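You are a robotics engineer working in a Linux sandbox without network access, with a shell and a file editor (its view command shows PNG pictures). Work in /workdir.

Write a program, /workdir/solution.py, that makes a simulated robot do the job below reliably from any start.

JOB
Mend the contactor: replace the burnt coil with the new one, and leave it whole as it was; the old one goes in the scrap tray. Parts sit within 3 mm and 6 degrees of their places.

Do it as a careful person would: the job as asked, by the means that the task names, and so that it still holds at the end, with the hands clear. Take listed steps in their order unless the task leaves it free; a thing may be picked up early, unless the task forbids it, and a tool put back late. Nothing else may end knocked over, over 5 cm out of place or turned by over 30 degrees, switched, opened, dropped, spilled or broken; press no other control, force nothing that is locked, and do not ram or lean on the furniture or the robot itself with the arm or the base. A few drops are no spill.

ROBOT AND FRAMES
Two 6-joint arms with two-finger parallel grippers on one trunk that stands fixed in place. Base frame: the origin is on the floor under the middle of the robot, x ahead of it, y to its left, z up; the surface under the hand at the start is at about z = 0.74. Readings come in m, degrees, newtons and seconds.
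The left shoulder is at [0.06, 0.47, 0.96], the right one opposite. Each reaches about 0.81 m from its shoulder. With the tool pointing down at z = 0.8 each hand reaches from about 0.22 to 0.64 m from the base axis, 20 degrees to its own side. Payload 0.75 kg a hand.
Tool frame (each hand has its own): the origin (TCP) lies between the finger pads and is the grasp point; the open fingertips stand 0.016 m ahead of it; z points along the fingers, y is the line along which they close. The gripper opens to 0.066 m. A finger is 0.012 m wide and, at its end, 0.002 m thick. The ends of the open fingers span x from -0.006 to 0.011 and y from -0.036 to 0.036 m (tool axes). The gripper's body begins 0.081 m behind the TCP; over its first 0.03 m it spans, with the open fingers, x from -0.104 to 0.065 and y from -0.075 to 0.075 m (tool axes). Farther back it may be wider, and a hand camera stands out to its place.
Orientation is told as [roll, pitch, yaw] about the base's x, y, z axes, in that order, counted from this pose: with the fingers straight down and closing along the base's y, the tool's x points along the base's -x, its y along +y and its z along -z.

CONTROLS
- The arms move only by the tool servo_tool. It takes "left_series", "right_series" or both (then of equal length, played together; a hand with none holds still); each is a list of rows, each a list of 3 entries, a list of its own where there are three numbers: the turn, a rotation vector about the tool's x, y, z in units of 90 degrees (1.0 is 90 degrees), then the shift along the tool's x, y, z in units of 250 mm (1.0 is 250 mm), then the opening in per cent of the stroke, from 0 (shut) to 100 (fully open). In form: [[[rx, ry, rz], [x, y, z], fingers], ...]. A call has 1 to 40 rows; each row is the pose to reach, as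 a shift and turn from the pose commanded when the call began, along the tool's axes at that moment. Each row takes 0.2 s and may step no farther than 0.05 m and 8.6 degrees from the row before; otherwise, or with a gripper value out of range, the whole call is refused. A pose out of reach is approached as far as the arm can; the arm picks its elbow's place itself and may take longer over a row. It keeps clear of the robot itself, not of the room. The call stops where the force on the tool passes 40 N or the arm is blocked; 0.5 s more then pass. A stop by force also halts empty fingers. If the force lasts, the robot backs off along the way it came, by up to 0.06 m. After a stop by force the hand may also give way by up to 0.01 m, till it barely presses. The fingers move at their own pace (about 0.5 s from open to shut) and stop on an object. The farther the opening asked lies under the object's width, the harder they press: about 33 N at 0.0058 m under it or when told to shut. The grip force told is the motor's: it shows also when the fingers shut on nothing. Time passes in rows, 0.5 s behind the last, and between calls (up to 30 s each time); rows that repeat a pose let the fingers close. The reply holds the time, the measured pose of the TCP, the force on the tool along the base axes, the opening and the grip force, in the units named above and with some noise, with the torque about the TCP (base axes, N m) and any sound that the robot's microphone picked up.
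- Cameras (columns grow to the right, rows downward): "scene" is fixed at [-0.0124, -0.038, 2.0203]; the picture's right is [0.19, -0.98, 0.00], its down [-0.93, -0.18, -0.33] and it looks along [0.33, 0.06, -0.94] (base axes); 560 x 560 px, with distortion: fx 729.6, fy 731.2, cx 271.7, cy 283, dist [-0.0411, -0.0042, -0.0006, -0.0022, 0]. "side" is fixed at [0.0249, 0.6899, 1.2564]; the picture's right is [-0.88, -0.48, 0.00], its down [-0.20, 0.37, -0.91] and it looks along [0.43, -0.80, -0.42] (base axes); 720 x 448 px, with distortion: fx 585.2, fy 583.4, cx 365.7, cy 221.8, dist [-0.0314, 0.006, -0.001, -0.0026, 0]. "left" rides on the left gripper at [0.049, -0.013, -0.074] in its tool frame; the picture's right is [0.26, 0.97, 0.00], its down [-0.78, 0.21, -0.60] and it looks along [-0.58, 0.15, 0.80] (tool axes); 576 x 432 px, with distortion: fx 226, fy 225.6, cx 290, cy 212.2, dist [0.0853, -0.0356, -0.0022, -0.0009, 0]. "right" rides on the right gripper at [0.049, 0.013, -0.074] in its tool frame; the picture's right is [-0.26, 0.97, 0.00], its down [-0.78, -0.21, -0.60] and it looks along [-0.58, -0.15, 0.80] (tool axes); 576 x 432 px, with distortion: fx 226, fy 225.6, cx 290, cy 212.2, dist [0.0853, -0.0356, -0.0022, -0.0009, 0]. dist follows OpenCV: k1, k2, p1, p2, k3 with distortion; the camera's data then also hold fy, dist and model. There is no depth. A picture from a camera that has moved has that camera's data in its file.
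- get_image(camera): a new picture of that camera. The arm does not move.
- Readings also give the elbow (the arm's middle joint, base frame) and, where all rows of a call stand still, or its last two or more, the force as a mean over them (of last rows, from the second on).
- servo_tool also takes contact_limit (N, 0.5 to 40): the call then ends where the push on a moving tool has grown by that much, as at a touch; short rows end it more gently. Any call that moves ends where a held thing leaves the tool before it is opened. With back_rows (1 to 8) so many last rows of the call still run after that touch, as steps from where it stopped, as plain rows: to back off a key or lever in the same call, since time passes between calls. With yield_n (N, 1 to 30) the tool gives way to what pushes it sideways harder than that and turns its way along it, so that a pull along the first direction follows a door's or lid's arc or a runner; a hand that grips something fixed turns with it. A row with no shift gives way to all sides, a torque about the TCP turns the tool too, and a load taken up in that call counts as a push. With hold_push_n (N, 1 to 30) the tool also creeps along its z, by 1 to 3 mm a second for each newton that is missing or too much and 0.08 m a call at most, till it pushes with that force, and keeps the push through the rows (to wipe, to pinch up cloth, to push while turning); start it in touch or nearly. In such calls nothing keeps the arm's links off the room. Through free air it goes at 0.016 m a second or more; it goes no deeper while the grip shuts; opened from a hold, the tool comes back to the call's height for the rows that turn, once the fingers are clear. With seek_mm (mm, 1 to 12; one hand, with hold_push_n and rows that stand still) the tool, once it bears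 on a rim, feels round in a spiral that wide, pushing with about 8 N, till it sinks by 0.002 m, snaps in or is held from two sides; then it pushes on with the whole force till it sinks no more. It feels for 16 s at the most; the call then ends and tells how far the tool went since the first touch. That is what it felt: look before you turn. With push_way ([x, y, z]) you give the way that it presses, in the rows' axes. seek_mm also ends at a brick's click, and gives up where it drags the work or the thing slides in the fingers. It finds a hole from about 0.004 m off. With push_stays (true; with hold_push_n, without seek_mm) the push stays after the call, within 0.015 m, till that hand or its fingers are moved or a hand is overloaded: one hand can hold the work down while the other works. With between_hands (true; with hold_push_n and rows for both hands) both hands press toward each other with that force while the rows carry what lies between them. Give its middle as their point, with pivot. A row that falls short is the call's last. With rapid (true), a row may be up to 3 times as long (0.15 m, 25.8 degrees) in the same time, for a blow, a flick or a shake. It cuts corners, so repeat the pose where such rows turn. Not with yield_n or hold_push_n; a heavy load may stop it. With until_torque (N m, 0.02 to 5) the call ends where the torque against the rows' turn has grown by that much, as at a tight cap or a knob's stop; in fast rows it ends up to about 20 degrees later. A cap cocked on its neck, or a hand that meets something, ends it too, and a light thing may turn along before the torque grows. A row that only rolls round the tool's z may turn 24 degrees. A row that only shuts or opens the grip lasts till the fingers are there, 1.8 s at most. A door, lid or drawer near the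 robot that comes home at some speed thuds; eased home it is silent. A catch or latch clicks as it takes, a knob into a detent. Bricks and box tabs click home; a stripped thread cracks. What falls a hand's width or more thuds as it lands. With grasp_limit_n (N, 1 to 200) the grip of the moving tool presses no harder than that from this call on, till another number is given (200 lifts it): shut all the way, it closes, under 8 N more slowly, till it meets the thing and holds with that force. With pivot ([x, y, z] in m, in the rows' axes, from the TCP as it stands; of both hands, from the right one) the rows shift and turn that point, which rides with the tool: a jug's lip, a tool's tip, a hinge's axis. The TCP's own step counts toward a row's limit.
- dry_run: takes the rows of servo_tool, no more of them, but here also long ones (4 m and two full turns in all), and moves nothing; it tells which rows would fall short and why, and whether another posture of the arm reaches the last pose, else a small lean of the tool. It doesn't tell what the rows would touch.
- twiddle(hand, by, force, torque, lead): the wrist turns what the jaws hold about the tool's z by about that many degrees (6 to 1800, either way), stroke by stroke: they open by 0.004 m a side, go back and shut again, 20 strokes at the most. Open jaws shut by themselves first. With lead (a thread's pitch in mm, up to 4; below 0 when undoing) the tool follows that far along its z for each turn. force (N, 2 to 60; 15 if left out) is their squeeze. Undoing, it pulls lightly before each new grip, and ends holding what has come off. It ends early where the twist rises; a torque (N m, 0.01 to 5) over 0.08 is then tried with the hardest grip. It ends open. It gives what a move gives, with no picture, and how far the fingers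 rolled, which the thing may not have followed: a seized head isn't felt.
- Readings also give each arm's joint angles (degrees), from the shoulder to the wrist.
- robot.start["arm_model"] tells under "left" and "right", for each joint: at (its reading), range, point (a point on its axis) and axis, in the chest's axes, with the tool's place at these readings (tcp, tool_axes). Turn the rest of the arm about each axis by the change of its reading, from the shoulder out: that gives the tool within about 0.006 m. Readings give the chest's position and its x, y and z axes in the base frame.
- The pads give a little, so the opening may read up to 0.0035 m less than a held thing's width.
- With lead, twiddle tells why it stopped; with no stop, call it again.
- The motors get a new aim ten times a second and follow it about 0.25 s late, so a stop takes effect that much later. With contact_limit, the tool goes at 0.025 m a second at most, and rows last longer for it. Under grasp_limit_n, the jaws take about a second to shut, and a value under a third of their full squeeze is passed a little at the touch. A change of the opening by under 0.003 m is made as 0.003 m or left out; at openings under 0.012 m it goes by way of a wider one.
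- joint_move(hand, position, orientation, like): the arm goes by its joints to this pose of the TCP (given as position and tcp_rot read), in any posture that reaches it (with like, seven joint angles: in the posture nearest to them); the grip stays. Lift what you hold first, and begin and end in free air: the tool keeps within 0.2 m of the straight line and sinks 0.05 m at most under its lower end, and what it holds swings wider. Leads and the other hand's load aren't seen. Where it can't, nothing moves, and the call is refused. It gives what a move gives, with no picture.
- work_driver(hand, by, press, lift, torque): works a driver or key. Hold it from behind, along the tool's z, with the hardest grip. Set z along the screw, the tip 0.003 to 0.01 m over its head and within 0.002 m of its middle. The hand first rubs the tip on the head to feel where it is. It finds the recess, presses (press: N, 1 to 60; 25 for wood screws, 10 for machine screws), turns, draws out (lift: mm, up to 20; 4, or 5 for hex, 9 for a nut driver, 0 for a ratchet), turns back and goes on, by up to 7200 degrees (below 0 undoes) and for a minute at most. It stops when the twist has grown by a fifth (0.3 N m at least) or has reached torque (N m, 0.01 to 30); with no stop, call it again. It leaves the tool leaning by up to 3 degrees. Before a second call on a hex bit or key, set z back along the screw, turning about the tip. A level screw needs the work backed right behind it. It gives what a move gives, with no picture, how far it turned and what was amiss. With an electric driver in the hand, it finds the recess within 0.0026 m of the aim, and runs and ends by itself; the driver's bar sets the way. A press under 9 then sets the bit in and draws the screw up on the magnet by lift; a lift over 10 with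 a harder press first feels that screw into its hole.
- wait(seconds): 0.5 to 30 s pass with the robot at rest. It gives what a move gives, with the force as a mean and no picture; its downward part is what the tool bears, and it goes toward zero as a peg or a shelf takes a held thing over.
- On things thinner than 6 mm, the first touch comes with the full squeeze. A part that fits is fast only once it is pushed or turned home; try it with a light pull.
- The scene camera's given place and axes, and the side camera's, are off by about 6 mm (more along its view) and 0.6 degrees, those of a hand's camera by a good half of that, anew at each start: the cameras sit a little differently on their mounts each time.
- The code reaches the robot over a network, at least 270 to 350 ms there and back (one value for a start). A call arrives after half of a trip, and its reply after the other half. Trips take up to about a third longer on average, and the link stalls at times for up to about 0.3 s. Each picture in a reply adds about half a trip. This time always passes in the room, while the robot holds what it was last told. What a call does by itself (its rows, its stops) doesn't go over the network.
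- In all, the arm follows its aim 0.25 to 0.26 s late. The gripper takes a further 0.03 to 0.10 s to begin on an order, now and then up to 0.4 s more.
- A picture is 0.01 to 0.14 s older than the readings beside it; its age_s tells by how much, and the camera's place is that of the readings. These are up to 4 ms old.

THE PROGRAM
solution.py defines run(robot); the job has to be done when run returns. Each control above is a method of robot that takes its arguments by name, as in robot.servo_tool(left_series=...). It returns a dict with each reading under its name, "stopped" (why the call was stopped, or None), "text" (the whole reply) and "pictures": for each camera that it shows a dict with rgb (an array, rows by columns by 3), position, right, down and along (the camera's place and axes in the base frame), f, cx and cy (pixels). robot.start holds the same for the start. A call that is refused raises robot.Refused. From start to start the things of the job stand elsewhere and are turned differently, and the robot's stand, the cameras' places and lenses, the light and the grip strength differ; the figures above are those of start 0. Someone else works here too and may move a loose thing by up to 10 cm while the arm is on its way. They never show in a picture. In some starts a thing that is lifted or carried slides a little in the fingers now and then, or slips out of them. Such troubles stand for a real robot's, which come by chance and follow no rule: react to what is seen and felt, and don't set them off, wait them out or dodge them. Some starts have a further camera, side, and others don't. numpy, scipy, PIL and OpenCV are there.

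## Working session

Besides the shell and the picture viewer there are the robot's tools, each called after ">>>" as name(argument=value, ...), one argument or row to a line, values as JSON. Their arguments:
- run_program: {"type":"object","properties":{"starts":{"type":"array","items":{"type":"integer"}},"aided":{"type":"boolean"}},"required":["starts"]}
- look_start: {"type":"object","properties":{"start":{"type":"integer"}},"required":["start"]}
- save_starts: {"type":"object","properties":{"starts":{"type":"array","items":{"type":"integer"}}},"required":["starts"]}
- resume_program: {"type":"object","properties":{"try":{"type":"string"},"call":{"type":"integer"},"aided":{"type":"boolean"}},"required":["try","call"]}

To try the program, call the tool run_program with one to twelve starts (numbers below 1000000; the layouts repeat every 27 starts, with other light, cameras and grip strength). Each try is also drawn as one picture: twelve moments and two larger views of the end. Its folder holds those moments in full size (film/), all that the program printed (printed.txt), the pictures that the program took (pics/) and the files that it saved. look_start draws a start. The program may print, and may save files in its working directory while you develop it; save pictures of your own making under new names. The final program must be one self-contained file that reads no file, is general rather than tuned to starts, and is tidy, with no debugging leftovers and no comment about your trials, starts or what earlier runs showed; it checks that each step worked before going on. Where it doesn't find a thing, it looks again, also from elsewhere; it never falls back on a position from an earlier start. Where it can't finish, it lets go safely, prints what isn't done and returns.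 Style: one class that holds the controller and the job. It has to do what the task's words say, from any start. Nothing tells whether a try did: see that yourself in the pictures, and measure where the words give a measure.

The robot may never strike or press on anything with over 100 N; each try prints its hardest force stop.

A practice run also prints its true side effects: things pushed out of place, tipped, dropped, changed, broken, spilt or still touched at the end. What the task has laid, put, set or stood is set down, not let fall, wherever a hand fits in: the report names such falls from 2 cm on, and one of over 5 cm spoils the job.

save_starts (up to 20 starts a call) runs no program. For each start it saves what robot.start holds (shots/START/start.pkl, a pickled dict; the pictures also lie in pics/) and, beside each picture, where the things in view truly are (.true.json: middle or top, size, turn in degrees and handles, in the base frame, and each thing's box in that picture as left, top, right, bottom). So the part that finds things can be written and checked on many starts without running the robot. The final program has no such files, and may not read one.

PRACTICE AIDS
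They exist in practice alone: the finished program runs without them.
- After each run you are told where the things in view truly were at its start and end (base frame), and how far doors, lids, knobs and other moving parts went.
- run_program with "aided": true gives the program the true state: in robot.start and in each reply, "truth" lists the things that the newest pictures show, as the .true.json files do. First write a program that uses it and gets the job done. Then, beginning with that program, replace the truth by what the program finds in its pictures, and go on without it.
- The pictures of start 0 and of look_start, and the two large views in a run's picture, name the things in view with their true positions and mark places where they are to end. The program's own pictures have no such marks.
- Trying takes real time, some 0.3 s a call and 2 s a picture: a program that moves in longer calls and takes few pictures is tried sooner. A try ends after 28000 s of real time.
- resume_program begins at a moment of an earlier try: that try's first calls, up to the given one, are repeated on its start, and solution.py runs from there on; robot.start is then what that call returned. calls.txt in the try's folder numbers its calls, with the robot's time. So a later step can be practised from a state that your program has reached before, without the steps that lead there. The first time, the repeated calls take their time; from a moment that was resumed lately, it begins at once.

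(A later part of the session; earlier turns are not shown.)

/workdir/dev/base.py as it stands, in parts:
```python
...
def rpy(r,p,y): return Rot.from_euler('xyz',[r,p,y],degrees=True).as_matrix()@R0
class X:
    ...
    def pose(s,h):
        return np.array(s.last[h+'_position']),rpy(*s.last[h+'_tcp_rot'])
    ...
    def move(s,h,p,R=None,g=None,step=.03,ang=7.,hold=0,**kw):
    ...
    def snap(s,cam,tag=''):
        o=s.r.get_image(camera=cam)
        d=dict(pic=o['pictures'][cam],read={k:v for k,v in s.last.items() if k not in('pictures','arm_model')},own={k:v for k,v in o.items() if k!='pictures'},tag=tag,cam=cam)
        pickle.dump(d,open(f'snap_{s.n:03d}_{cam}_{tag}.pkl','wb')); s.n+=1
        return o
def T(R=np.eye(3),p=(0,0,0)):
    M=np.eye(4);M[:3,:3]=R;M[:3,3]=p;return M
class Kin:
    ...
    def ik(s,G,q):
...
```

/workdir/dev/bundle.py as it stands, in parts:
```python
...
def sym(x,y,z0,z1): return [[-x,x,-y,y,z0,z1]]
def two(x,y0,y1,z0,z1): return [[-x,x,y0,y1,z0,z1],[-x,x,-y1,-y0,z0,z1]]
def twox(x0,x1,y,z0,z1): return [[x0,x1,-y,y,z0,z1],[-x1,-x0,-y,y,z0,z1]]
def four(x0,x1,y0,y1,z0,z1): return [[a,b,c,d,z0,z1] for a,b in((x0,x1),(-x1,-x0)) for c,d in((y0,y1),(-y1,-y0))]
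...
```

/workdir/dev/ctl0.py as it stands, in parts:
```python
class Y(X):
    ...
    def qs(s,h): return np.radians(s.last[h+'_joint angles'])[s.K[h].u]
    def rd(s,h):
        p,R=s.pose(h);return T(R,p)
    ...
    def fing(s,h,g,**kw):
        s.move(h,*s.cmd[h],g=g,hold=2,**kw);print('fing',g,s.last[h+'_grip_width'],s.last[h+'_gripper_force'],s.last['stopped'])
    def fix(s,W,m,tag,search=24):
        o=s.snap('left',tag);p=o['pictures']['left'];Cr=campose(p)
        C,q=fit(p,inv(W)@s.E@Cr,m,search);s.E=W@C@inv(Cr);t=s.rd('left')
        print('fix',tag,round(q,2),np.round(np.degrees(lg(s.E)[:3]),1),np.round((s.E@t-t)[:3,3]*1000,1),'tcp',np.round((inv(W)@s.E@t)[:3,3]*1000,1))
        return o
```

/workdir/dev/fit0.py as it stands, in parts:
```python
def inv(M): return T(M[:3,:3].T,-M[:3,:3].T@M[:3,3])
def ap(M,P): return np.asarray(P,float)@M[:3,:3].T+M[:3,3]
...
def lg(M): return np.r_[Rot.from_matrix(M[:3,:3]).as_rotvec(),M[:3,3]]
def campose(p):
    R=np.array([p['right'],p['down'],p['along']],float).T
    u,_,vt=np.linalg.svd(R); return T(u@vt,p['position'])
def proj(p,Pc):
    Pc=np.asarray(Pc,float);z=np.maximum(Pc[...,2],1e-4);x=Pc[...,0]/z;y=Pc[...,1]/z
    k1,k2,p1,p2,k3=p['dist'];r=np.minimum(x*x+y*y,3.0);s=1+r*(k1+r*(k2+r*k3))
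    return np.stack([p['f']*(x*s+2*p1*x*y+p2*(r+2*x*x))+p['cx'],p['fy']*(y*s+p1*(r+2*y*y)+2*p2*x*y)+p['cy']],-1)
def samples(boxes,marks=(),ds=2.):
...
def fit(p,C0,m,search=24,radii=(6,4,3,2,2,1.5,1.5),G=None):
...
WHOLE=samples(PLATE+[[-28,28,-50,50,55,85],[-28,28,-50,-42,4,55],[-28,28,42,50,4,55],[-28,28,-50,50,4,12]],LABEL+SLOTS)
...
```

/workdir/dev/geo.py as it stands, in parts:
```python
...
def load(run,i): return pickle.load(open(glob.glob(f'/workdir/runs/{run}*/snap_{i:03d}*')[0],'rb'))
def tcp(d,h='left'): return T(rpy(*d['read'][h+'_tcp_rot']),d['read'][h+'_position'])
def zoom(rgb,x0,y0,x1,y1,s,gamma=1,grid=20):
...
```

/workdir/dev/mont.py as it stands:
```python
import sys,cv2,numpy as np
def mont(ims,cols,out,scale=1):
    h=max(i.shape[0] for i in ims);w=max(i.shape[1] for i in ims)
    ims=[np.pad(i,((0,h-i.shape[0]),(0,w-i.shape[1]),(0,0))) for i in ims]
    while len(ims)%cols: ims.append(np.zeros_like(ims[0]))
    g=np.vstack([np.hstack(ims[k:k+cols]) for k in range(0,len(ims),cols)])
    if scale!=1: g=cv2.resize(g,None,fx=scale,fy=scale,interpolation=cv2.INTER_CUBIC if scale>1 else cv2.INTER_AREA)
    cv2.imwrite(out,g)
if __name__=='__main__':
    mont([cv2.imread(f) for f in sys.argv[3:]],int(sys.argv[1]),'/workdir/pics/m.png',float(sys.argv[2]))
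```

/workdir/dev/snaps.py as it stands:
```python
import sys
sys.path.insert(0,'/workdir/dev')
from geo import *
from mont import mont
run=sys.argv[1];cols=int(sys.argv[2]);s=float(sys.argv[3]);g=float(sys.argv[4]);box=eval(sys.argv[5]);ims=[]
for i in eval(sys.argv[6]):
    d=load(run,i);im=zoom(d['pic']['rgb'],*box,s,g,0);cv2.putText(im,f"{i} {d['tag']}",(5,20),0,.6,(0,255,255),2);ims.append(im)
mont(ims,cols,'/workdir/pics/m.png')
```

View /workdir/pics/m.png

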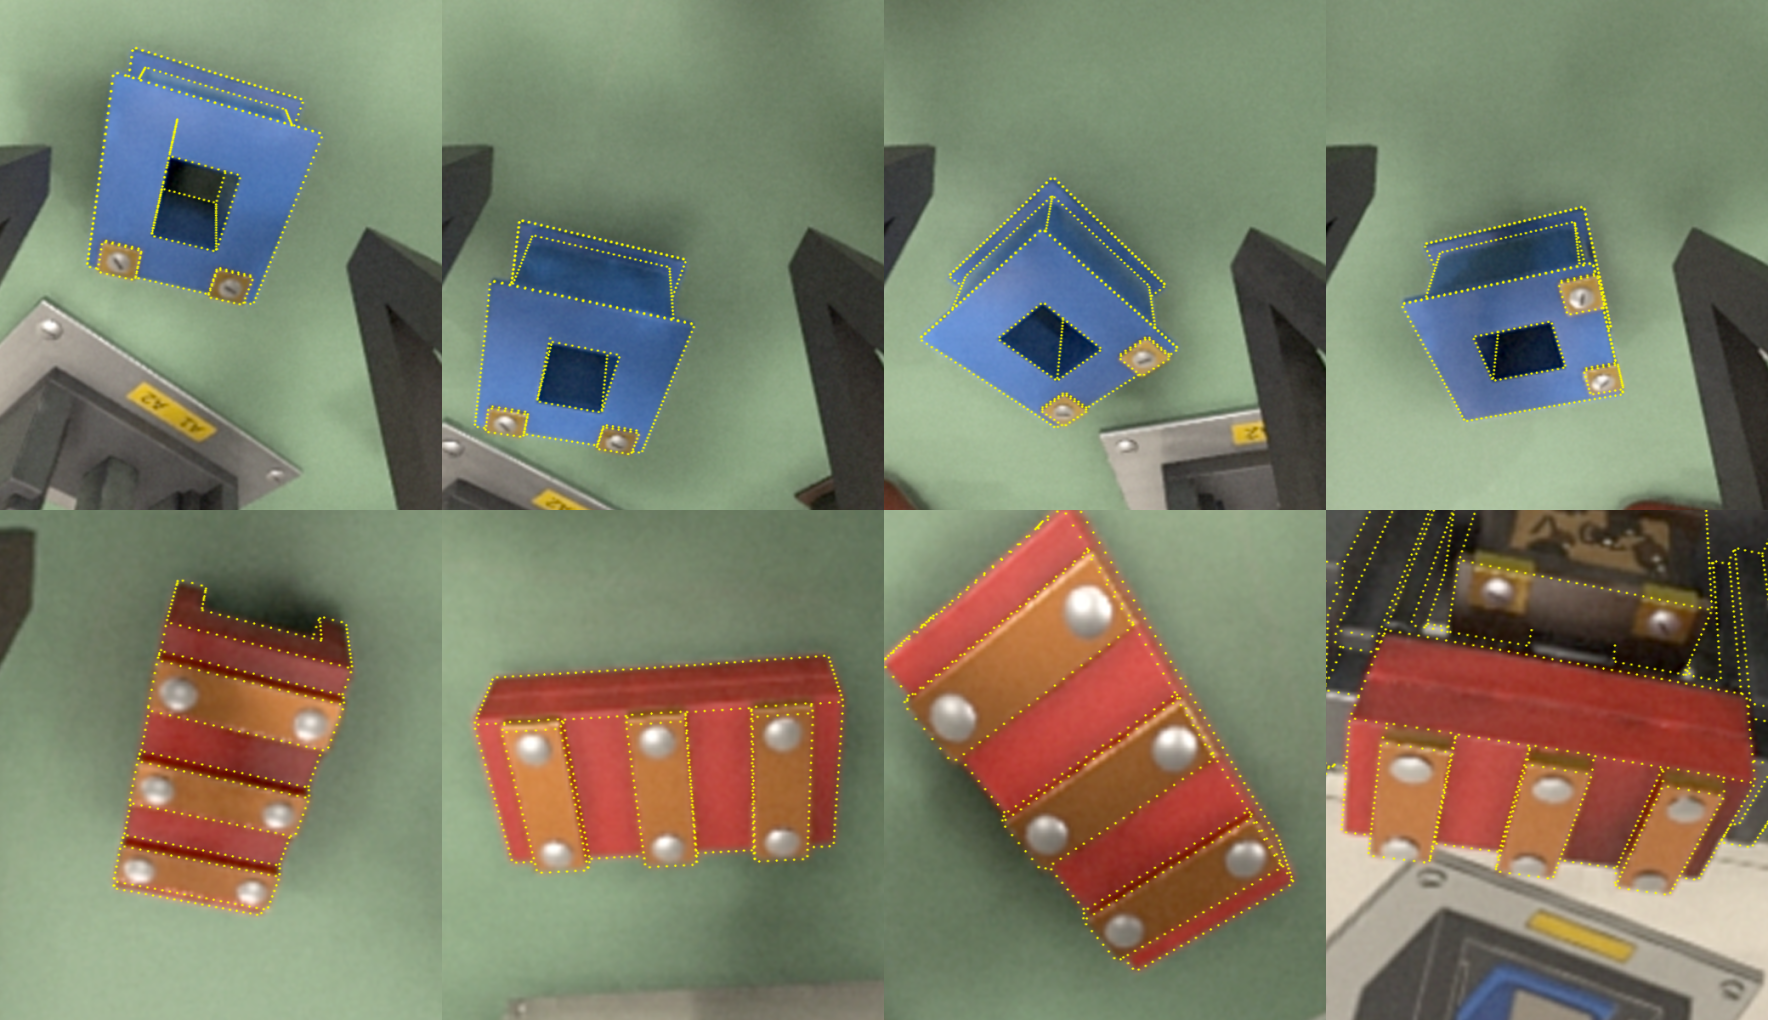

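```bash
cd /workdir/dev && cat > t8.py <<'EOF'
from bundle import *
exec(open('base.py').read())
BASE=sym(50,70,0,4)+sym(28,50,4,12)+two(28,39,50,12,52)+two(23.5,39,45.5,52,58)+four(11,15,32.5,39,12,54)+two(10,29,38,12,46)+sym(9.7,7.7,12,46)
LAB=[[-44,-33.2,-20,20,4,4]]
COIL=two(24,8.5,23,12,42)+twox(10.5,24,8.5,12,42);ARM=sym(10,38,46,62)
st=pickle.load(open('../shots/4/start.pkl','rb'));K=Kin(st,'left')
for s in range(0,27,3):
    d=pickle.load(open(f'../shots/{s}/start.pkl','rb'))
    for h in('left',):
        p=d['pictures'][h];t=T(rpy(*d[h+'_tcp_rot']),d[h+'_position']);m=inv(t)@campose(p)
        print(s,h,m[:3,3]*1000,np.degrees(lg(m)[:3]),p['f'],p['cx'],p['cy'],p['dist'],p['rgb'].shape)
W=T(p=[.45,.095,.74])
for i in list(range(23,32))+[32,33,34]+list(range(45,54))+[54,55,56,57]+list(range(67,76)):
    d=load('006',i);p=d['pic'];tt=T(p=tcp(d)[:3,3])
    m=samples(BASE+(COIL if i<60 else [])+(ARM if i<40 else []),LAB)
    E=T(p=[.001,-.0068,.0025])@tt@T(Rot.from_rotvec([0,-2.5,1.1],degrees=True).as_matrix())@inv(tt)
    C,q=fit(p,inv(W)@E@campose(p),m,10);E=W@C@inv(campose(p));t=tcp(d)
    q0=K.ik(t,np.radians(d['read']['left_joint angles'])[K.u]);q1=K.ik(E@t,q0)
    print(i,d['tag'][:6],round(q,2),np.round(np.degrees(q0)),'rot',np.degrees(lg(E)[:3]),'dp',((E@t-t)[:3,3]*1000).round(1),'dq',np.degrees(q1-q0).round(1),p['age_s'])
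EOF
python3 t8.py | sed 's/  */ /g'
```

```text
0 left [ 47.75 -12.32 -74.12] [-31.1 -24.14 72.47] 226.0 290.0 212.2 [ 0.09 -0.04 -0. -0. 0. ] (432, 576, 3)
3 left [ 48.39 -13.92 -74.3 ] [-31.1 -23.98 72.36] 226.0 290.0 212.2 [ 0.09 -0.04 -0. -0. 0. ] (432, 576, 3)
6 left [ 49.69 -14.04 -74.38] [-31.13 -23.99 72.43] 226.0 290.0 212.2 [ 0.09 -0.04 -0. -0. 0. ] (432, 576, 3)
9 left [ 48.92 -11.78 -74.14] [-31.07 -23.85 72.53] 226.0 290.0 212.2 [ 0.09 -0.04 -0. -0. 0. ] (432, 576, 3)
12 left [ 47.81 -12.3 -74.42] [-31.11 -23.94 72.45] 226.0 290.0 212.2 [ 0.09 -0.04 -0. -0. 0. ] (432, 576, 3)
15 left [ 49.42 -13.34 -74.09] [-31.17 -23.95 72.38] 226.0 290.0 212.2 [ 0.09 -0.04 -0. -0. 0. ] (432, 576, 3)
18 left [ 47.61 -13.04 -74.47] [-31.15 -24.06 72.46] 226.0 290.0 212.2 [ 0.09 -0.04 -0. -0. 0. ] (432, 576, 3)
21 left [ 48.92 -11.95 -74.37] [-31.17 -24.01 72.52] 226.0 290.0 212.2 [ 0.09 -0.04 -0. -0. 0. ] (432, 576, 3)
24 left [ 47.75 -13.35 -74.51] [-31.11 -24.05 72.37] 226.0 290.0 212.2 [ 0.09 -0.04 -0. -0. 0. ] (432, 576, 3)
23 nocarr 0.81 [ 40. 40. 68. 1. 75. -51.] rot [ 0.01 -2.59 1.03] dp [ 1.2 -5.9 2.7] dq [ 1. -0.6 0.6 -1.7 -1.9 2.6] 0.032
24 nocarr 0.77 [ 43. 46. 61. 2. 75. -49.] rot [-0.68 -2.44 1.04] dp [ 0.9 -5.5 2.2] dq [ 0.8 -1. 1.4 -1.2 -2.7 2.1] 0.035
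25 nocarr 0.79 [ 41. 44. 70. 2. 69. -51.] rot [ 0.11 -2.51 0.98] dp [ 1.1 -5.9 2.2] dq [ 1.1 -0.6 0.5 -1.8 -1.8 2.7] 0.049
26 nocarr 0.74 [45. 41. 71. 2. 71. -2.] rot [-0.05 -1.92 0.8 ] dp [ 1.9 -6. 2. ] dq [ 0.8 -0. -0.4 -1.3 -1. 2.1] 0.021
27 nocarr 0.66 [45. 41. 71. 2. 70. 43.] rot [-0.15 -1.84 0.91] dp [ 1.3 -5.1 2.4] dq [ 0.8 -0.3 -0. -1.2 -1.1 2.1] 0.036
28 nocarr 0.65 [47. 41. 79. 2. 62. 45.] rot [-0.41 -1.94 0.79] dp [ 1. -5.1 1.8] dq [ 0.8 -0.4 0.3 -1.3 -1.6 2.1] 0.049
29 nocarr 0.7 [44. 42. 68. 2. 72. 87.] rot [-0.33 -1.95 0.84] dp [ 1. -4.4 1.6] dq [ 0.7 -0.5 0.6 -1.1 -1.8 1.9] 0.021
30 nocarr 0.75 [ 44. 47. 58. 2. 76. 132.] rot [-0.43 -2.08 1.02] dp [-0.1 -4.5 1.6] dq [ 0.8 -0.9 1.4 -1.1 -2.3 2. ] 0.036
31 nocarr 0.76 [43. 44. 59. 2. 79. 41.] rot [ 0.09 -2.15 1.03] dp [ 1.8 -5.5 3.1] dq [ 0.8 -0.2 -0.2 -1.5 -1.1 2.2] 0.054
32 hover 0.8 [ 42. 39. 61. 2. 83. -49.] rot [-0.14 -2.54 1.22] dp [ 1.3 -6.3 2.8] dq [ 1. -0.5 0.3 -1.6 -1.8 2.5] 0.05
33 hover 0.73 [ 43. 45. 62. 2. 76. -49.] rot [ 0.13 -2.44 1.06] dp [ 1.2 -6.7 2.1] dq [ 1.1 -0.3 0. -1.8 -1.5 2.6] 0.049
34 armatu 0.75 [ 43. 48. 64. 2. 69. -49.] rot [ 0.02 -2.38 1.03] dp [ 1. -6.6 1.8] dq [ 1. -0.4 0.3 -1.7 -1.7 2.7] 0.04
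45 noarma 0.83 [ 40. 39. 68. 1. 75. -51.] rot [-0.04 -2.75 1.04] dp [ 0.9 -6. 2.9] dq [ 1.1 -0.8 0.8 -1.8 -2.2 2.7] 0.05
46 noarma 0.77 [ 43. 45. 62. 2. 74. -49.] rot [-0.26 -2.58 1.12] dp [ 1. -6.2 2. ] dq [ 1. -0.7 0.8 -1.6 -2.3 2.6] 0.053
47 noarma 0.84 [ 40. 43. 71. 2. 69. -52.] rot [-0.01 -2.69 0.97] dp [ 0.8 -5.8 2.3] dq [ 1.1 -0.8 0.9 -1.8 -2.2 2.8] 0.023
48 noarma 0.77 [45. 41. 71. 2. 70. -2.] rot [-0.02 -2.17 0.87] dp [ 1.5 -5.9 1.9] dq [ 0.9 -0.2 -0.1 -1.6 -1.3 2.3] 0.052
49 noarma 0.63 [45. 41. 72. 1. 69. 43.] rot [-0.33 -2.13 0.83] dp [ 1. -4.8 1.9] dq [ 0.8 -0.6 0.6 -1.3 -1.8 2.1] 0.034
50 noarma 0.63 [47. 41. 80. 2. 62. 46.] rot [-0.22 -2.35 0.88] dp [ 1. -5.1 1.1] dq [ 0.9 -0.4 0.5 -1.7 -1.9 2.7] 0.037
51 noarma 0.76 [44. 42. 68. 2. 72. 87.] rot [-0.29 -2.34 0.81] dp [ 0.3 -4.3 1.9] dq [ 0.9 -0.9 1.2 -1.5 -2.2 2.1] 0.042
52 noarma 0.75 [ 44. 47. 59. 2. 76. 132.] rot [-0.35 -1.97 1.02] dp [ 0.2 -4.4 2.1] dq [ 0.7 -0.8 1.1 -1.1 -2. 2. ] 0.037
53 noarma 0.73 [43. 43. 61. 2. 79. 41.] rot [-0.33 -2.24 0.95] dp [ 1.3 -4.6 2.5] dq [ 0.7 -0.7 0.8 -1.3 -2. 1.9] 0.044
54 hover 0.8 [ 42. 39. 61. 2. 83. -49.] rot [-0.17 -2.72 1.25] dp [ 0.8 -6.1 2.4] dq [ 1.1 -0.8 0.8 -1.7 -2.2 2.6] 0.04
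55 hover 0.77 [ 43. 45. 62. 2. 75. -50.] rot [-0.03 -2.53 1.18] dp [ 1. -6.5 2. ] dq [ 1.1 -0.5 0.5 -1.7 -1.9 2.7] 0.04
56 coilpr 0.63 [ 43. 52. 64. 2. 66. -49.] rot [ 0.12 -2.43 0.94] dp [ 1. -6.4 1.4] dq [ 1.1 -0.3 0.3 -1.9 -1.7 2.8] 0.021
57 coilgr 0.63 [ 43. 51. 65. 2. 65. -49.] rot [ 0.12 -2.46 0.88] dp [ 0.6 -6.6 1.5] dq [ 1.1 -0.4 0.4 -2. -1.8 2.8] 0.047
67 nocoil 0.82 [ 41. 38. 69. 2. 75. -52.] rot [ 0.16 -2.91 1.09] dp [ 0.4 -6.3 3. ] dq [ 1.3 -0.8 0.8 -2.1 -2.2 2.9] 0.026
68 nocoil 0.8 [ 43. 46. 61. 2. 75. -50.] rot [-0.61 -2.79 1.11] dp [ 0.6 -5.4 2.4] dq [ 0.9 -1.2 1.8 -1.5 -3.1 2.4] 0.039
69 nocoil 0.84 [ 40. 43. 71. 2. 69. -52.] rot [ 0.04 -2.76 0.95] dp [ 0.9 -6. 2.6] dq [ 1.1 -0.8 0.9 -1.9 -2.2 2.8] 0.052
70 nocoil 0.71 [45. 41. 71. 2. 71. -2.] rot [-0.12 -2.49 0.88] dp [ 0.9 -5.5 1.7] dq [ 1. -0.5 0.6 -1.8 -1.9 2.5] 0.024
71 nocoil 0.67 [45. 41. 72. 2. 69. 43.] rot [-0.48 -2.22 0.72] dp [ 0.8 -4.7 2.1] dq [ 0.8 -0.7 0.9 -1.3 -2.1 1.9] 0.039
72 nocoil 0.66 [47. 40. 80. 2. 61. 46.] rot [-0.39 -2.28 0.72] dp [ 0.8 -5.1 1.5] dq [ 0.9 -0.5 0.6 -1.6 -2. 2.4] 0.052
73 nocoil 0.75 [44. 42. 68. 2. 72. 87.] rot [-0.37 -2.41 0.84] dp [ 0.2 -4.2 1.7] dq [ 0.9 -0.9 1.4 -1.5 -2.5 2.1] 0.048
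74 nocoil 0.78 [ 44. 47. 59. 2. 76. 132.] rot [-0.4 -2.11 1.02] dp [-0.2 -4.5 2. ] dq [ 0.8 -1. 1.4 -1.2 -2.3 2.1] 0.03
75 nocoil 0.72 [43. 43. 61. 2. 79. 41.] rot [-0.22 -2.25 0.98] dp [ 1.7 -4.6 2.5] dq [ 0.7 -0.6 0.6 -1.3 -1.8 2. ] 0.047
```

```bash
cd /workdir && cat dev/base.py dev/fit0.py dev/ctl0.py > solution.py && cat >> solution.py <<'EOF'
def run(robot):
    x=Y(robot);np.set_printoptions(suppress=True,linewidth=200,precision=2)
    L='left';K=x.K[L]
    Tr={t['name']:t for t in robot.start['truth'] if 'centre' in t}
    c=np.array(Tr['arc cover']['centre']);c[2]=.74;W=T(p=c)
    def at(dx,dy,z,yaw=-90,r=0,pi=0): return T(rpy(r,pi,yaw),c+[dx,dy,z])
    def go(*a,**k): x.go(L,*a,quiet=True,**k)
    def rep(tag):
        qr=K.ik(x.rd(L),x.qs(L));qc=K.ik(T(x.cmd[L][1],x.cmd[L][0]),qr);l=x.last
        print(tag,l['time'],'cmd',(x.cmd[L][0]-c)*1000,'rd',(x.rd(L)[:3,3]-c)*1000,'dq',np.degrees(qr-qc),l['left_wrist_force'],l['left_moment'],(l['stopped'] or '')[:150])
    x.go('right',T(rpy(0,0,0),[0.30,-0.12,.80]),quiet=True)
    for g in (100,75,50,25,0):
        x.fing('right',g);x.snap('right',f'g{g}')
    x.go('right',T(rpy(0,0,0),[0.30,-0.30,1.0]),quiet=True)
    go(at(-.01,.01,.17));x.fix(W,WHOLE,'hover')
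    go(at(-.1,.12,.17));go(at(-.1,.12,.05))
    for g in (100,75,50,25,0):
        x.fing(L,g);x.snap(L,f'g{g}')
    go(at(.0,.11,.05));go(at(.0,.11,.026));rep('a')
    for k in range(12):
        x.move(L,x.cmd[L][0]-[0,0,.002]);rep('dn')
        if k in(0,7,11): x.snap(L,'touch')
        if x.last['stopped']: x.cmd[L]=x.pose(L);break
    for k in range(10):
        x.move(L,x.cmd[L][0]+[0,0,.004]);rep('up')
    for lim in(3,8):
        go(at(.0,.11,.06));go(at(.0,.11,.035));rep('a')
        x.move(L,x.cmd[L][0]-[0,0,.03],step=.003,contact_limit=lim);rep('lim')
        print(x.last['stopped']);x.cmd[L]=x.pose(L)
        x.move(L,*x.cmd[L]);rep('zero')
    go(at(.0,.11,.06))
EOF
```

```text
(no output)
```

>>> run_program(
  starts=[4],
  aided=true,
)

```text
start 4: the program ran to its end; ended at 74 s after 62 calls; force stops 0; side effects: none; picture: runs/007_start4/film.png
truly, at the start (base frame, m): new coil middle [0.329, 0.031, 0.755], turned 119.0 degrees; arc cover middle [0.45, 0.095, 0.809], turned -90.0 degrees; burnt coil middle [0.45, 0.095, 0.767], turned -90.0 degrees; scrap tray top [0.455, -0.12, 0.744], turned -90.0 degrees; scrap tray middle [0.455, -0.12, 0.755], turned -90.0 degrees; brown plug middle [0.335, -0.321, 0.746], turned -90.0 degrees; blue plug middle [0.375, -0.321, 0.746], turned -90.0 degrees; green plug middle [0.295, -0.333, 0.746], turned -90.0 degrees; leaflet middle [0.654, 0.085, 0.873], turned -92.0 degrees; black plug middle [0.415, -0.333, 0.746], turned -90.0 degrees; grey plug middle [0.255, -0.345, 0.746], turned -90.0 degrees
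truly, at the end (base frame, m): new coil middle [0.329, 0.031, 0.755], turned 119.0 degrees; arc cover middle [0.45, 0.095, 0.809], turned -90.0 degrees; burnt coil middle [0.45, 0.095, 0.767], turned -90.0 degrees; scrap tray top [0.455, -0.12, 0.744], turned -90.0 degrees; leaflet middle [0.654, 0.085, 0.873], turned -92.0 degrees; green plug middle [0.295, -0.333, 0.746], turned -90.0 degrees; brown plug middle [0.335, -0.321, 0.746], turned -90.0 degrees; grey plug middle [0.255, -0.345, 0.746], turned -90.0 degrees; blue plug middle [0.375, -0.321, 0.746], turned -90.0 degrees; black plug middle [0.415, -0.333, 0.746], turned -90.0 degrees; scrap tray middle [0.455, -0.12, 0.755], turned -90.0 degrees
2  -4.24] rd [ -6.7 118.   16.6] dq [ 0.09 -2.32 -0.46 -0.13  2.49  0.09] [-0.4, -0.5, -2.9] [-0.3, -0.35, 0.02] 
up 52.6 cmd [ -9.1  120.22  -0.24] rd [ -8.  119.1  16.7] dq [ 0.11 -1.85 -0.45 -0.25  2.4   0.19] [4.4, -2.9, -4.4] [-0.08, 0.04, 0.06] 
up 53.6 cmd [ -9.1  120.22   3.76] rd [ -8.9 119.7  17. ] dq [ 0.08 -1.37 -0.49 -0.16  2.28  0.1 ] [6.1, -3.0, -8.4] [-0.33, -0.33, 0.02] 
up 54.6 cmd [ -9.1  120.22   7.76] rd [ -8.9 119.7  19.6] dq [ 0.08 -1.18 -0.52 -0.15  2.12  0.1 ] [7.2, -4.8, -8.0] [-0.31, -0.33, 0.06] 
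up 55.6 cmd [ -9.1  120.22  11.76] rd [ -9.  119.7  24. ] dq [ 0.09 -1.22 -0.53 -0.15  2.17  0.1 ] [7.4, -4.4, -8.9] [-0.29, -0.32, 0.05] 
up 56.7 cmd [ -9.1  120.22  15.76] rd [ -9.1 119.8  28.3] dq [ 0.08 -1.26 -0.52 -0.15  2.2   0.1 ] [6.5, -4.3, -8.3] [-0.32, -0.35, 0.02] 
up 57.7 cmd [ -9.1  120.22  19.76] rd [ -9.4 120.   31.4] dq [ 0.1  -1.12 -0.58 -0.2   2.26  0.05] [5.4, -2.5, -9.3] [-0.31, -0.33, 0.01] 
up 58.7 cmd [ -9.1  120.22  23.76] rd [ -9.1 119.9  36. ] dq [ 0.09 -1.12 -0.71 -0.2   2.39  0.04] [6.5, -3.5, -8.3] [-0.33, -0.34, 0.04] 
up 59.7 cmd [ -9.1  120.22  27.76] rd [ -9.2 120.3  40.5] dq [ 0.06 -1.21 -0.66 -0.2   2.42  0.  ] [4.0, -2.7, -9.8] [-0.33, -0.32, 0.04] 
up 60.8 cmd [ -9.1  120.22  31.76] rd [ -9.8 120.4  43.7] dq [ 0.07 -1.14 -0.6  -0.13  2.38 -0.03] [3.1, -2.0, -8.2] [-0.31, -0.35, 0.04] 
a 63.2 cmd [ -8.37 120.41  25.2 ] rd [ -2.3 116.6  59. ] dq [ 0.02 -3.76 -0.76 -0.15  2.74  0.28] [4.0, -2.2, 5.2] [0.15, 0.38, 0.01] 
lim 66.2 cmd [ -8.37 120.41  -4.8 ] rd [ -1.8 116.4  27. ] dq [ 0.02 -3.71 -0.4  -0.19  2.46  0.31] [-0.2, -0.5, 5.8] [0.27, 0.4, 0.05] 
None
zero 67.3 cmd [ -1.8 116.4  27. ] rd [ -1.9 116.5  26.7] dq [-0.    0.02  0.04  0.   -0.06 -0.  ] [-0.1, 0.3, 5.7] [0.2, 0.41, 0.03] 
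a 69.7 cmd [ -4.86 119.36  12.94] rd [ -6.1 119.3  16.5] dq [ 0.19 -0.5   0.14 -0.28  0.51  0.2 ] [-9.2, 6.6, 14.0] [0.04, 0.08, 0.03] 
lim 71.3 cmd [ -4.86 119.36 -17.06] rd [ -6.1 119.4  16.5] dq [ 0.1  -4.29  0.47 -0.15  4.1   0.01] [2.6, -2.3, 0.3] [-0.08, -0.23, -0.05] stopped in row 4 (left hand): the force on the tool changed by as much as was asked; the commanded pose now lies on the row's line, as far along as th
stopped in row 4 (left hand): the force on the tool changed by as much as was asked; the commanded pose now lies on the row's line, as far along as the tool got
zero 72.3 cmd [ -6.1 119.4  16.5] rd [ -7.5 120.2  16.7] dq [ 0.05 -0.04  0.05 -0.13  0.4   0.05] [-2.6, 1.9, -1.4] [-0.33, -0.32, 0.03]
```

```bash
cd /workdir && head -32 runs/007*/printed.txt | sed 's/  */ /g'; python3 dev/snaps.py 007 4 1.3 0.5 "(130,90,460,330)" "[0,2,3,4,6,8,9,10]"
```

```text
fing 100 0.066 0.1 None
fing 75 0.05 0.1 None
fing 50 0.033 0.1 None
fing 25 0.016 0.0 None
fing 0 0.0 25.8 None
fix hover 0.89 [-0.2 -2.5 1.3] [ 0.9 -7.3 2.1] tcp [ -8.2 1.9 171.8]
fing 100 0.066 0.1 None
fing 75 0.05 0.0 None
fing 50 0.033 0.1 None
fing 25 0.016 0.0 None
fing 0 0.0 25.7 None
a 36.3 cmd [ -9.1 120.22 15.76] rd [ -4.7 117.9 23.1] dq [-0. -0.49 -0.85 -0.18 0.73 0.1 ] [4.6, -1.9, 4.5] [0.16, 0.42, 0.0] 
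dn 37.3 cmd [ -9.1 120.22 13.76] rd [ -6. 118.1 19.5] dq [ 0.08 -0.41 -0.62 -0.22 0.55 0.2 ] [-0.9, 1.4, 4.8] [0.18, 0.46, 0.01] 
dn 38.8 cmd [ -9.1 120.22 11.76] rd [ -5.8 118.2 17.7] dq [ 0.02 -0.45 -0.59 -0.11 0.52 0.08] [0.4, -0.4, 4.5] [0.18, 0.41, 0.02] 
dn 39.9 cmd [ -9.1 120.22 9.76] rd [ -5.9 118.3 16.6] dq [ 0.05 -0.56 -0.59 -0.22 0.68 0.18] [0.5, 0.0, 8.8] [0.18, 0.4, 0.04] 
dn 40.9 cmd [ -9.1 120.22 7.76] rd [ -5.8 118.3 16.5] dq [ 0.05 -0.78 -0.61 -0.23 0.92 0.18] [0.1, 1.7, 11.7] [0.18, 0.47, 0.05] 
dn 41.9 cmd [ -9.1 120.22 5.76] rd [ -5.8 118.3 16.5] dq [ 0.05 -1.04 -0.59 -0.23 1.15 0.19] [-2.1, 3.3, 14.0] [0.19, 0.48, 0.05] 
dn 42.9 cmd [ -9.1 120.22 3.76] rd [ -5.7 118.3 16.5] dq [ 0.03 -1.35 -0.45 -0.19 1.19 0.14] [-3.4, 2.8, 17.8] [0.2, 0.54, 0.0] 
dn 44.0 cmd [ -9.1 120.22 1.76] rd [ -5.7 118.3 16.4] dq [ 0.03 -1.59 -0.43 -0.2 1.41 0.15] [-6.4, 5.3, 20.6] [0.23, 0.55, 0.06] 
dn 45.0 cmd [ -9.1 120.22 -0.24] rd [ -5.6 118.3 16.4] dq [ 0.02 -1.84 -0.43 -0.2 1.65 0.15] [-7.0, 5.6, 23.2] [0.25, 0.62, 0.0] 
dn 46.5 cmd [ -9.1 120.22 -2.24] rd [ -5.6 118.3 16.4] dq [ 0.02 -2.09 -0.4 -0.21 1.88 0.16] [-9.2, 6.3, 24.5] [0.24, 0.52, 0.05] 
dn 47.5 cmd [ -9.1 120.22 -4.24] rd [ -5.5 118.3 16.4] dq [ 0.01 -2.34 -0.39 -0.21 2.12 0.16] [-12.0, 8.8, 30.1] [0.29, 0.69, 0.06] 
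dn 48.5 cmd [ -9.1 120.22 -6.24] rd [ -5.5 118.3 16.3] dq [ 0.01 -2.59 -0.36 -0.21 2.34 0.16] [-13.6, 9.1, 33.0] [0.32, 0.63, -0.01] 
dn 49.5 cmd [ -9.1 120.22 -8.24] rd [ -5.4 118.3 16.3] dq [ 0.03 -2.88 -0.26 -0.28 2.45 0.22] [-14.9, 9.9, 34.4] [0.31, 0.66, 0.02] 
up 51.5 cmd [ -9.1 120.22 -4.24] rd [ -6.7 118. 16.6] dq [ 0.09 -2.32 -0.46 -0.13 2.49 0.09] [-0.4, -0.5, -2.9] [-0.3, -0.35, 0.02] 
up 52.6 cmd [ -9.1 120.22 -0.24] rd [ -8. 119.1 16.7] dq [ 0.11 -1.85 -0.45 -0.25 2.4 0.19] [4.4, -2.9, -4.4] [-0.08, 0.04, 0.06] 
up 53.6 cmd [ -9.1 120.22 3.76] rd [ -8.9 119.7 17. ] dq [ 0.08 -1.37 -0.49 -0.16 2.28 0.1 ] [6.1, -3.0, -8.4] [-0.33, -0.33, 0.02] 
up 54.6 cmd [ -9.1 120.22 7.76] rd [ -8.9 119.7 19.6] dq [ 0.08 -1.18 -0.52 -0.15 2.12 0.1 ] [7.2, -4.8, -8.0] [-0.31, -0.33, 0.06] 
up 55.6 cmd [ -9.1 120.22 11.76] rd [ -9. 119.7 24. ] dq [ 0.09 -1.22 -0.53 -0.15 2.17 0.1 ] [7.4, -4.4, -8.9] [-0.29, -0.32, 0.05] 
up 56.7 cmd [ -9.1 120.22 15.76] rd [ -9.1 119.8 28.3] dq [ 0.08 -1.26 -0.52 -0.15 2.2 0.1 ] [6.5, -4.3, -8.3] [-0.32, -0.35, 0.02] 
up 57.7 cmd [ -9.1 120.22 19.76] rd [ -9.4 120. 31.4] dq [ 0.1 -1.12 -0.58 -0.2 2.26 0.05] [5.4, -2.5, -9.3] [-0.31, -0.33, 0.01] 
up 58.7 cmd [ -9.1 120.22 23.76] rd [ -9.1 119.9 36. ] dq [ 0.09 -1.12 -0.71 -0.2 2.39 0.04] [6.5, -3.5, -8.3] [-0.33, -0.34, 0.04] 
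```

View /workdir/pics/m.png

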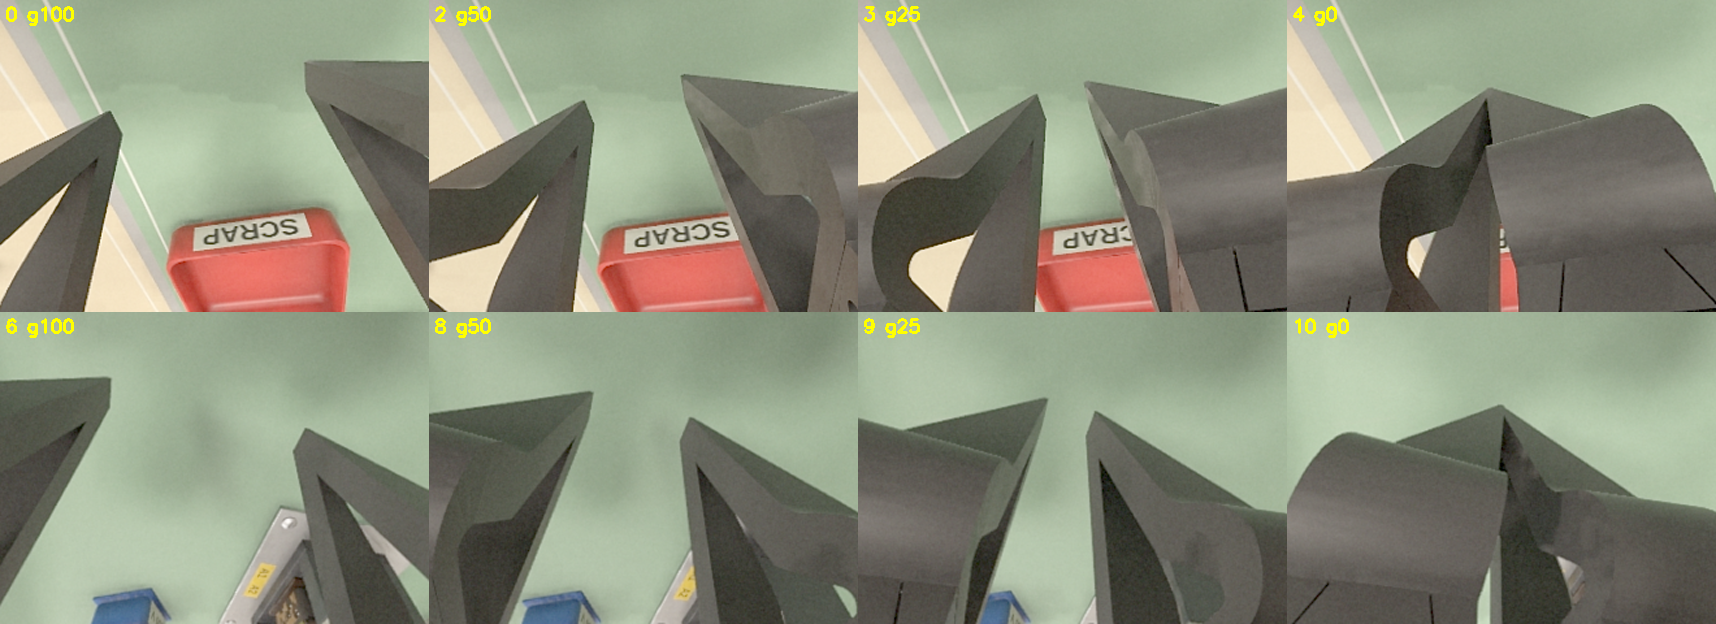

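```bash
cd /workdir/dev && cat > t9.py <<'EOF'
from bundle import *
# nominal mounts
for h in('left','right'):
    d=load('007',6 if h=='left' else 0);m=inv(tcp(d,h))@campose(d['pic']);print(h,m[:3,3]*1000)
    d=load('007',8 if h=='left' else 2);m=inv(tcp(d,h))@campose(d['pic']);print(h,m[:3,3]*1000)
ims=[]
for s in (4,5,6):
    d=pickle.load(open(f'../shots/{s}/start.pkl','rb'))
    for h in('left','right'):
        p=d['pictures'][h];m=inv(T(rpy(*d[h+'_tcp_rot']),d[h+'_position']))@campose(p);print(s,h,m[:3,3]*1000)
d=load('007',6);p=d['pic'];C=inv(tcp(d))@campose(p);p['rgb']=((p['rgb']/255.)**.5*255).astype(np.uint8)
for y in(-.033,.033):
    X,Z=np.meshgrid(np.arange(-.04,.04,.0002),np.arange(-.08,.03,.0002))
    uv=proj(p,ap(inv(C),np.stack([X,X*0+y,Z],-1))).astype(np.float32)
    im=cv2.remap(p['rgb'][...,::-1].copy(),uv[...,0],uv[...,1],cv2.INTER_CUBIC)
    for a in range(0,400,50):
        for b in range(0,550,50): cv2.circle(im,(a,b),2 if (a,b)==(200,400) else 1,(0,255,255),-1)
    ims.append(im)
ims.append(zoom(p['rgb'],0,100,576,432,1.5,1,40))
cv2.imwrite('/workdir/pics/m.png',np.hstack([np.pad(i,((0,560-i.shape[0]),(0,0),(0,0))) for i in ims]))
EOF
python3 t9.py
```

```text
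left [ 48.75 -14.13 -74.34]
left [ 48.79 -14.1  -74.43]
right [ 48.69  13.41 -73.2 ]
right [ 48.61  13.24 -73.47]
4 left [ 49.63 -12.57 -74.56]
4 right [ 48.64  13.15 -73.4 ]
5 left [ 49.45 -12.95 -74.59]
5 right [ 48.36  13.34 -73.47]
6 left [ 49.69 -14.04 -74.38]
6 right [ 48.82  13.32 -73.42]
```

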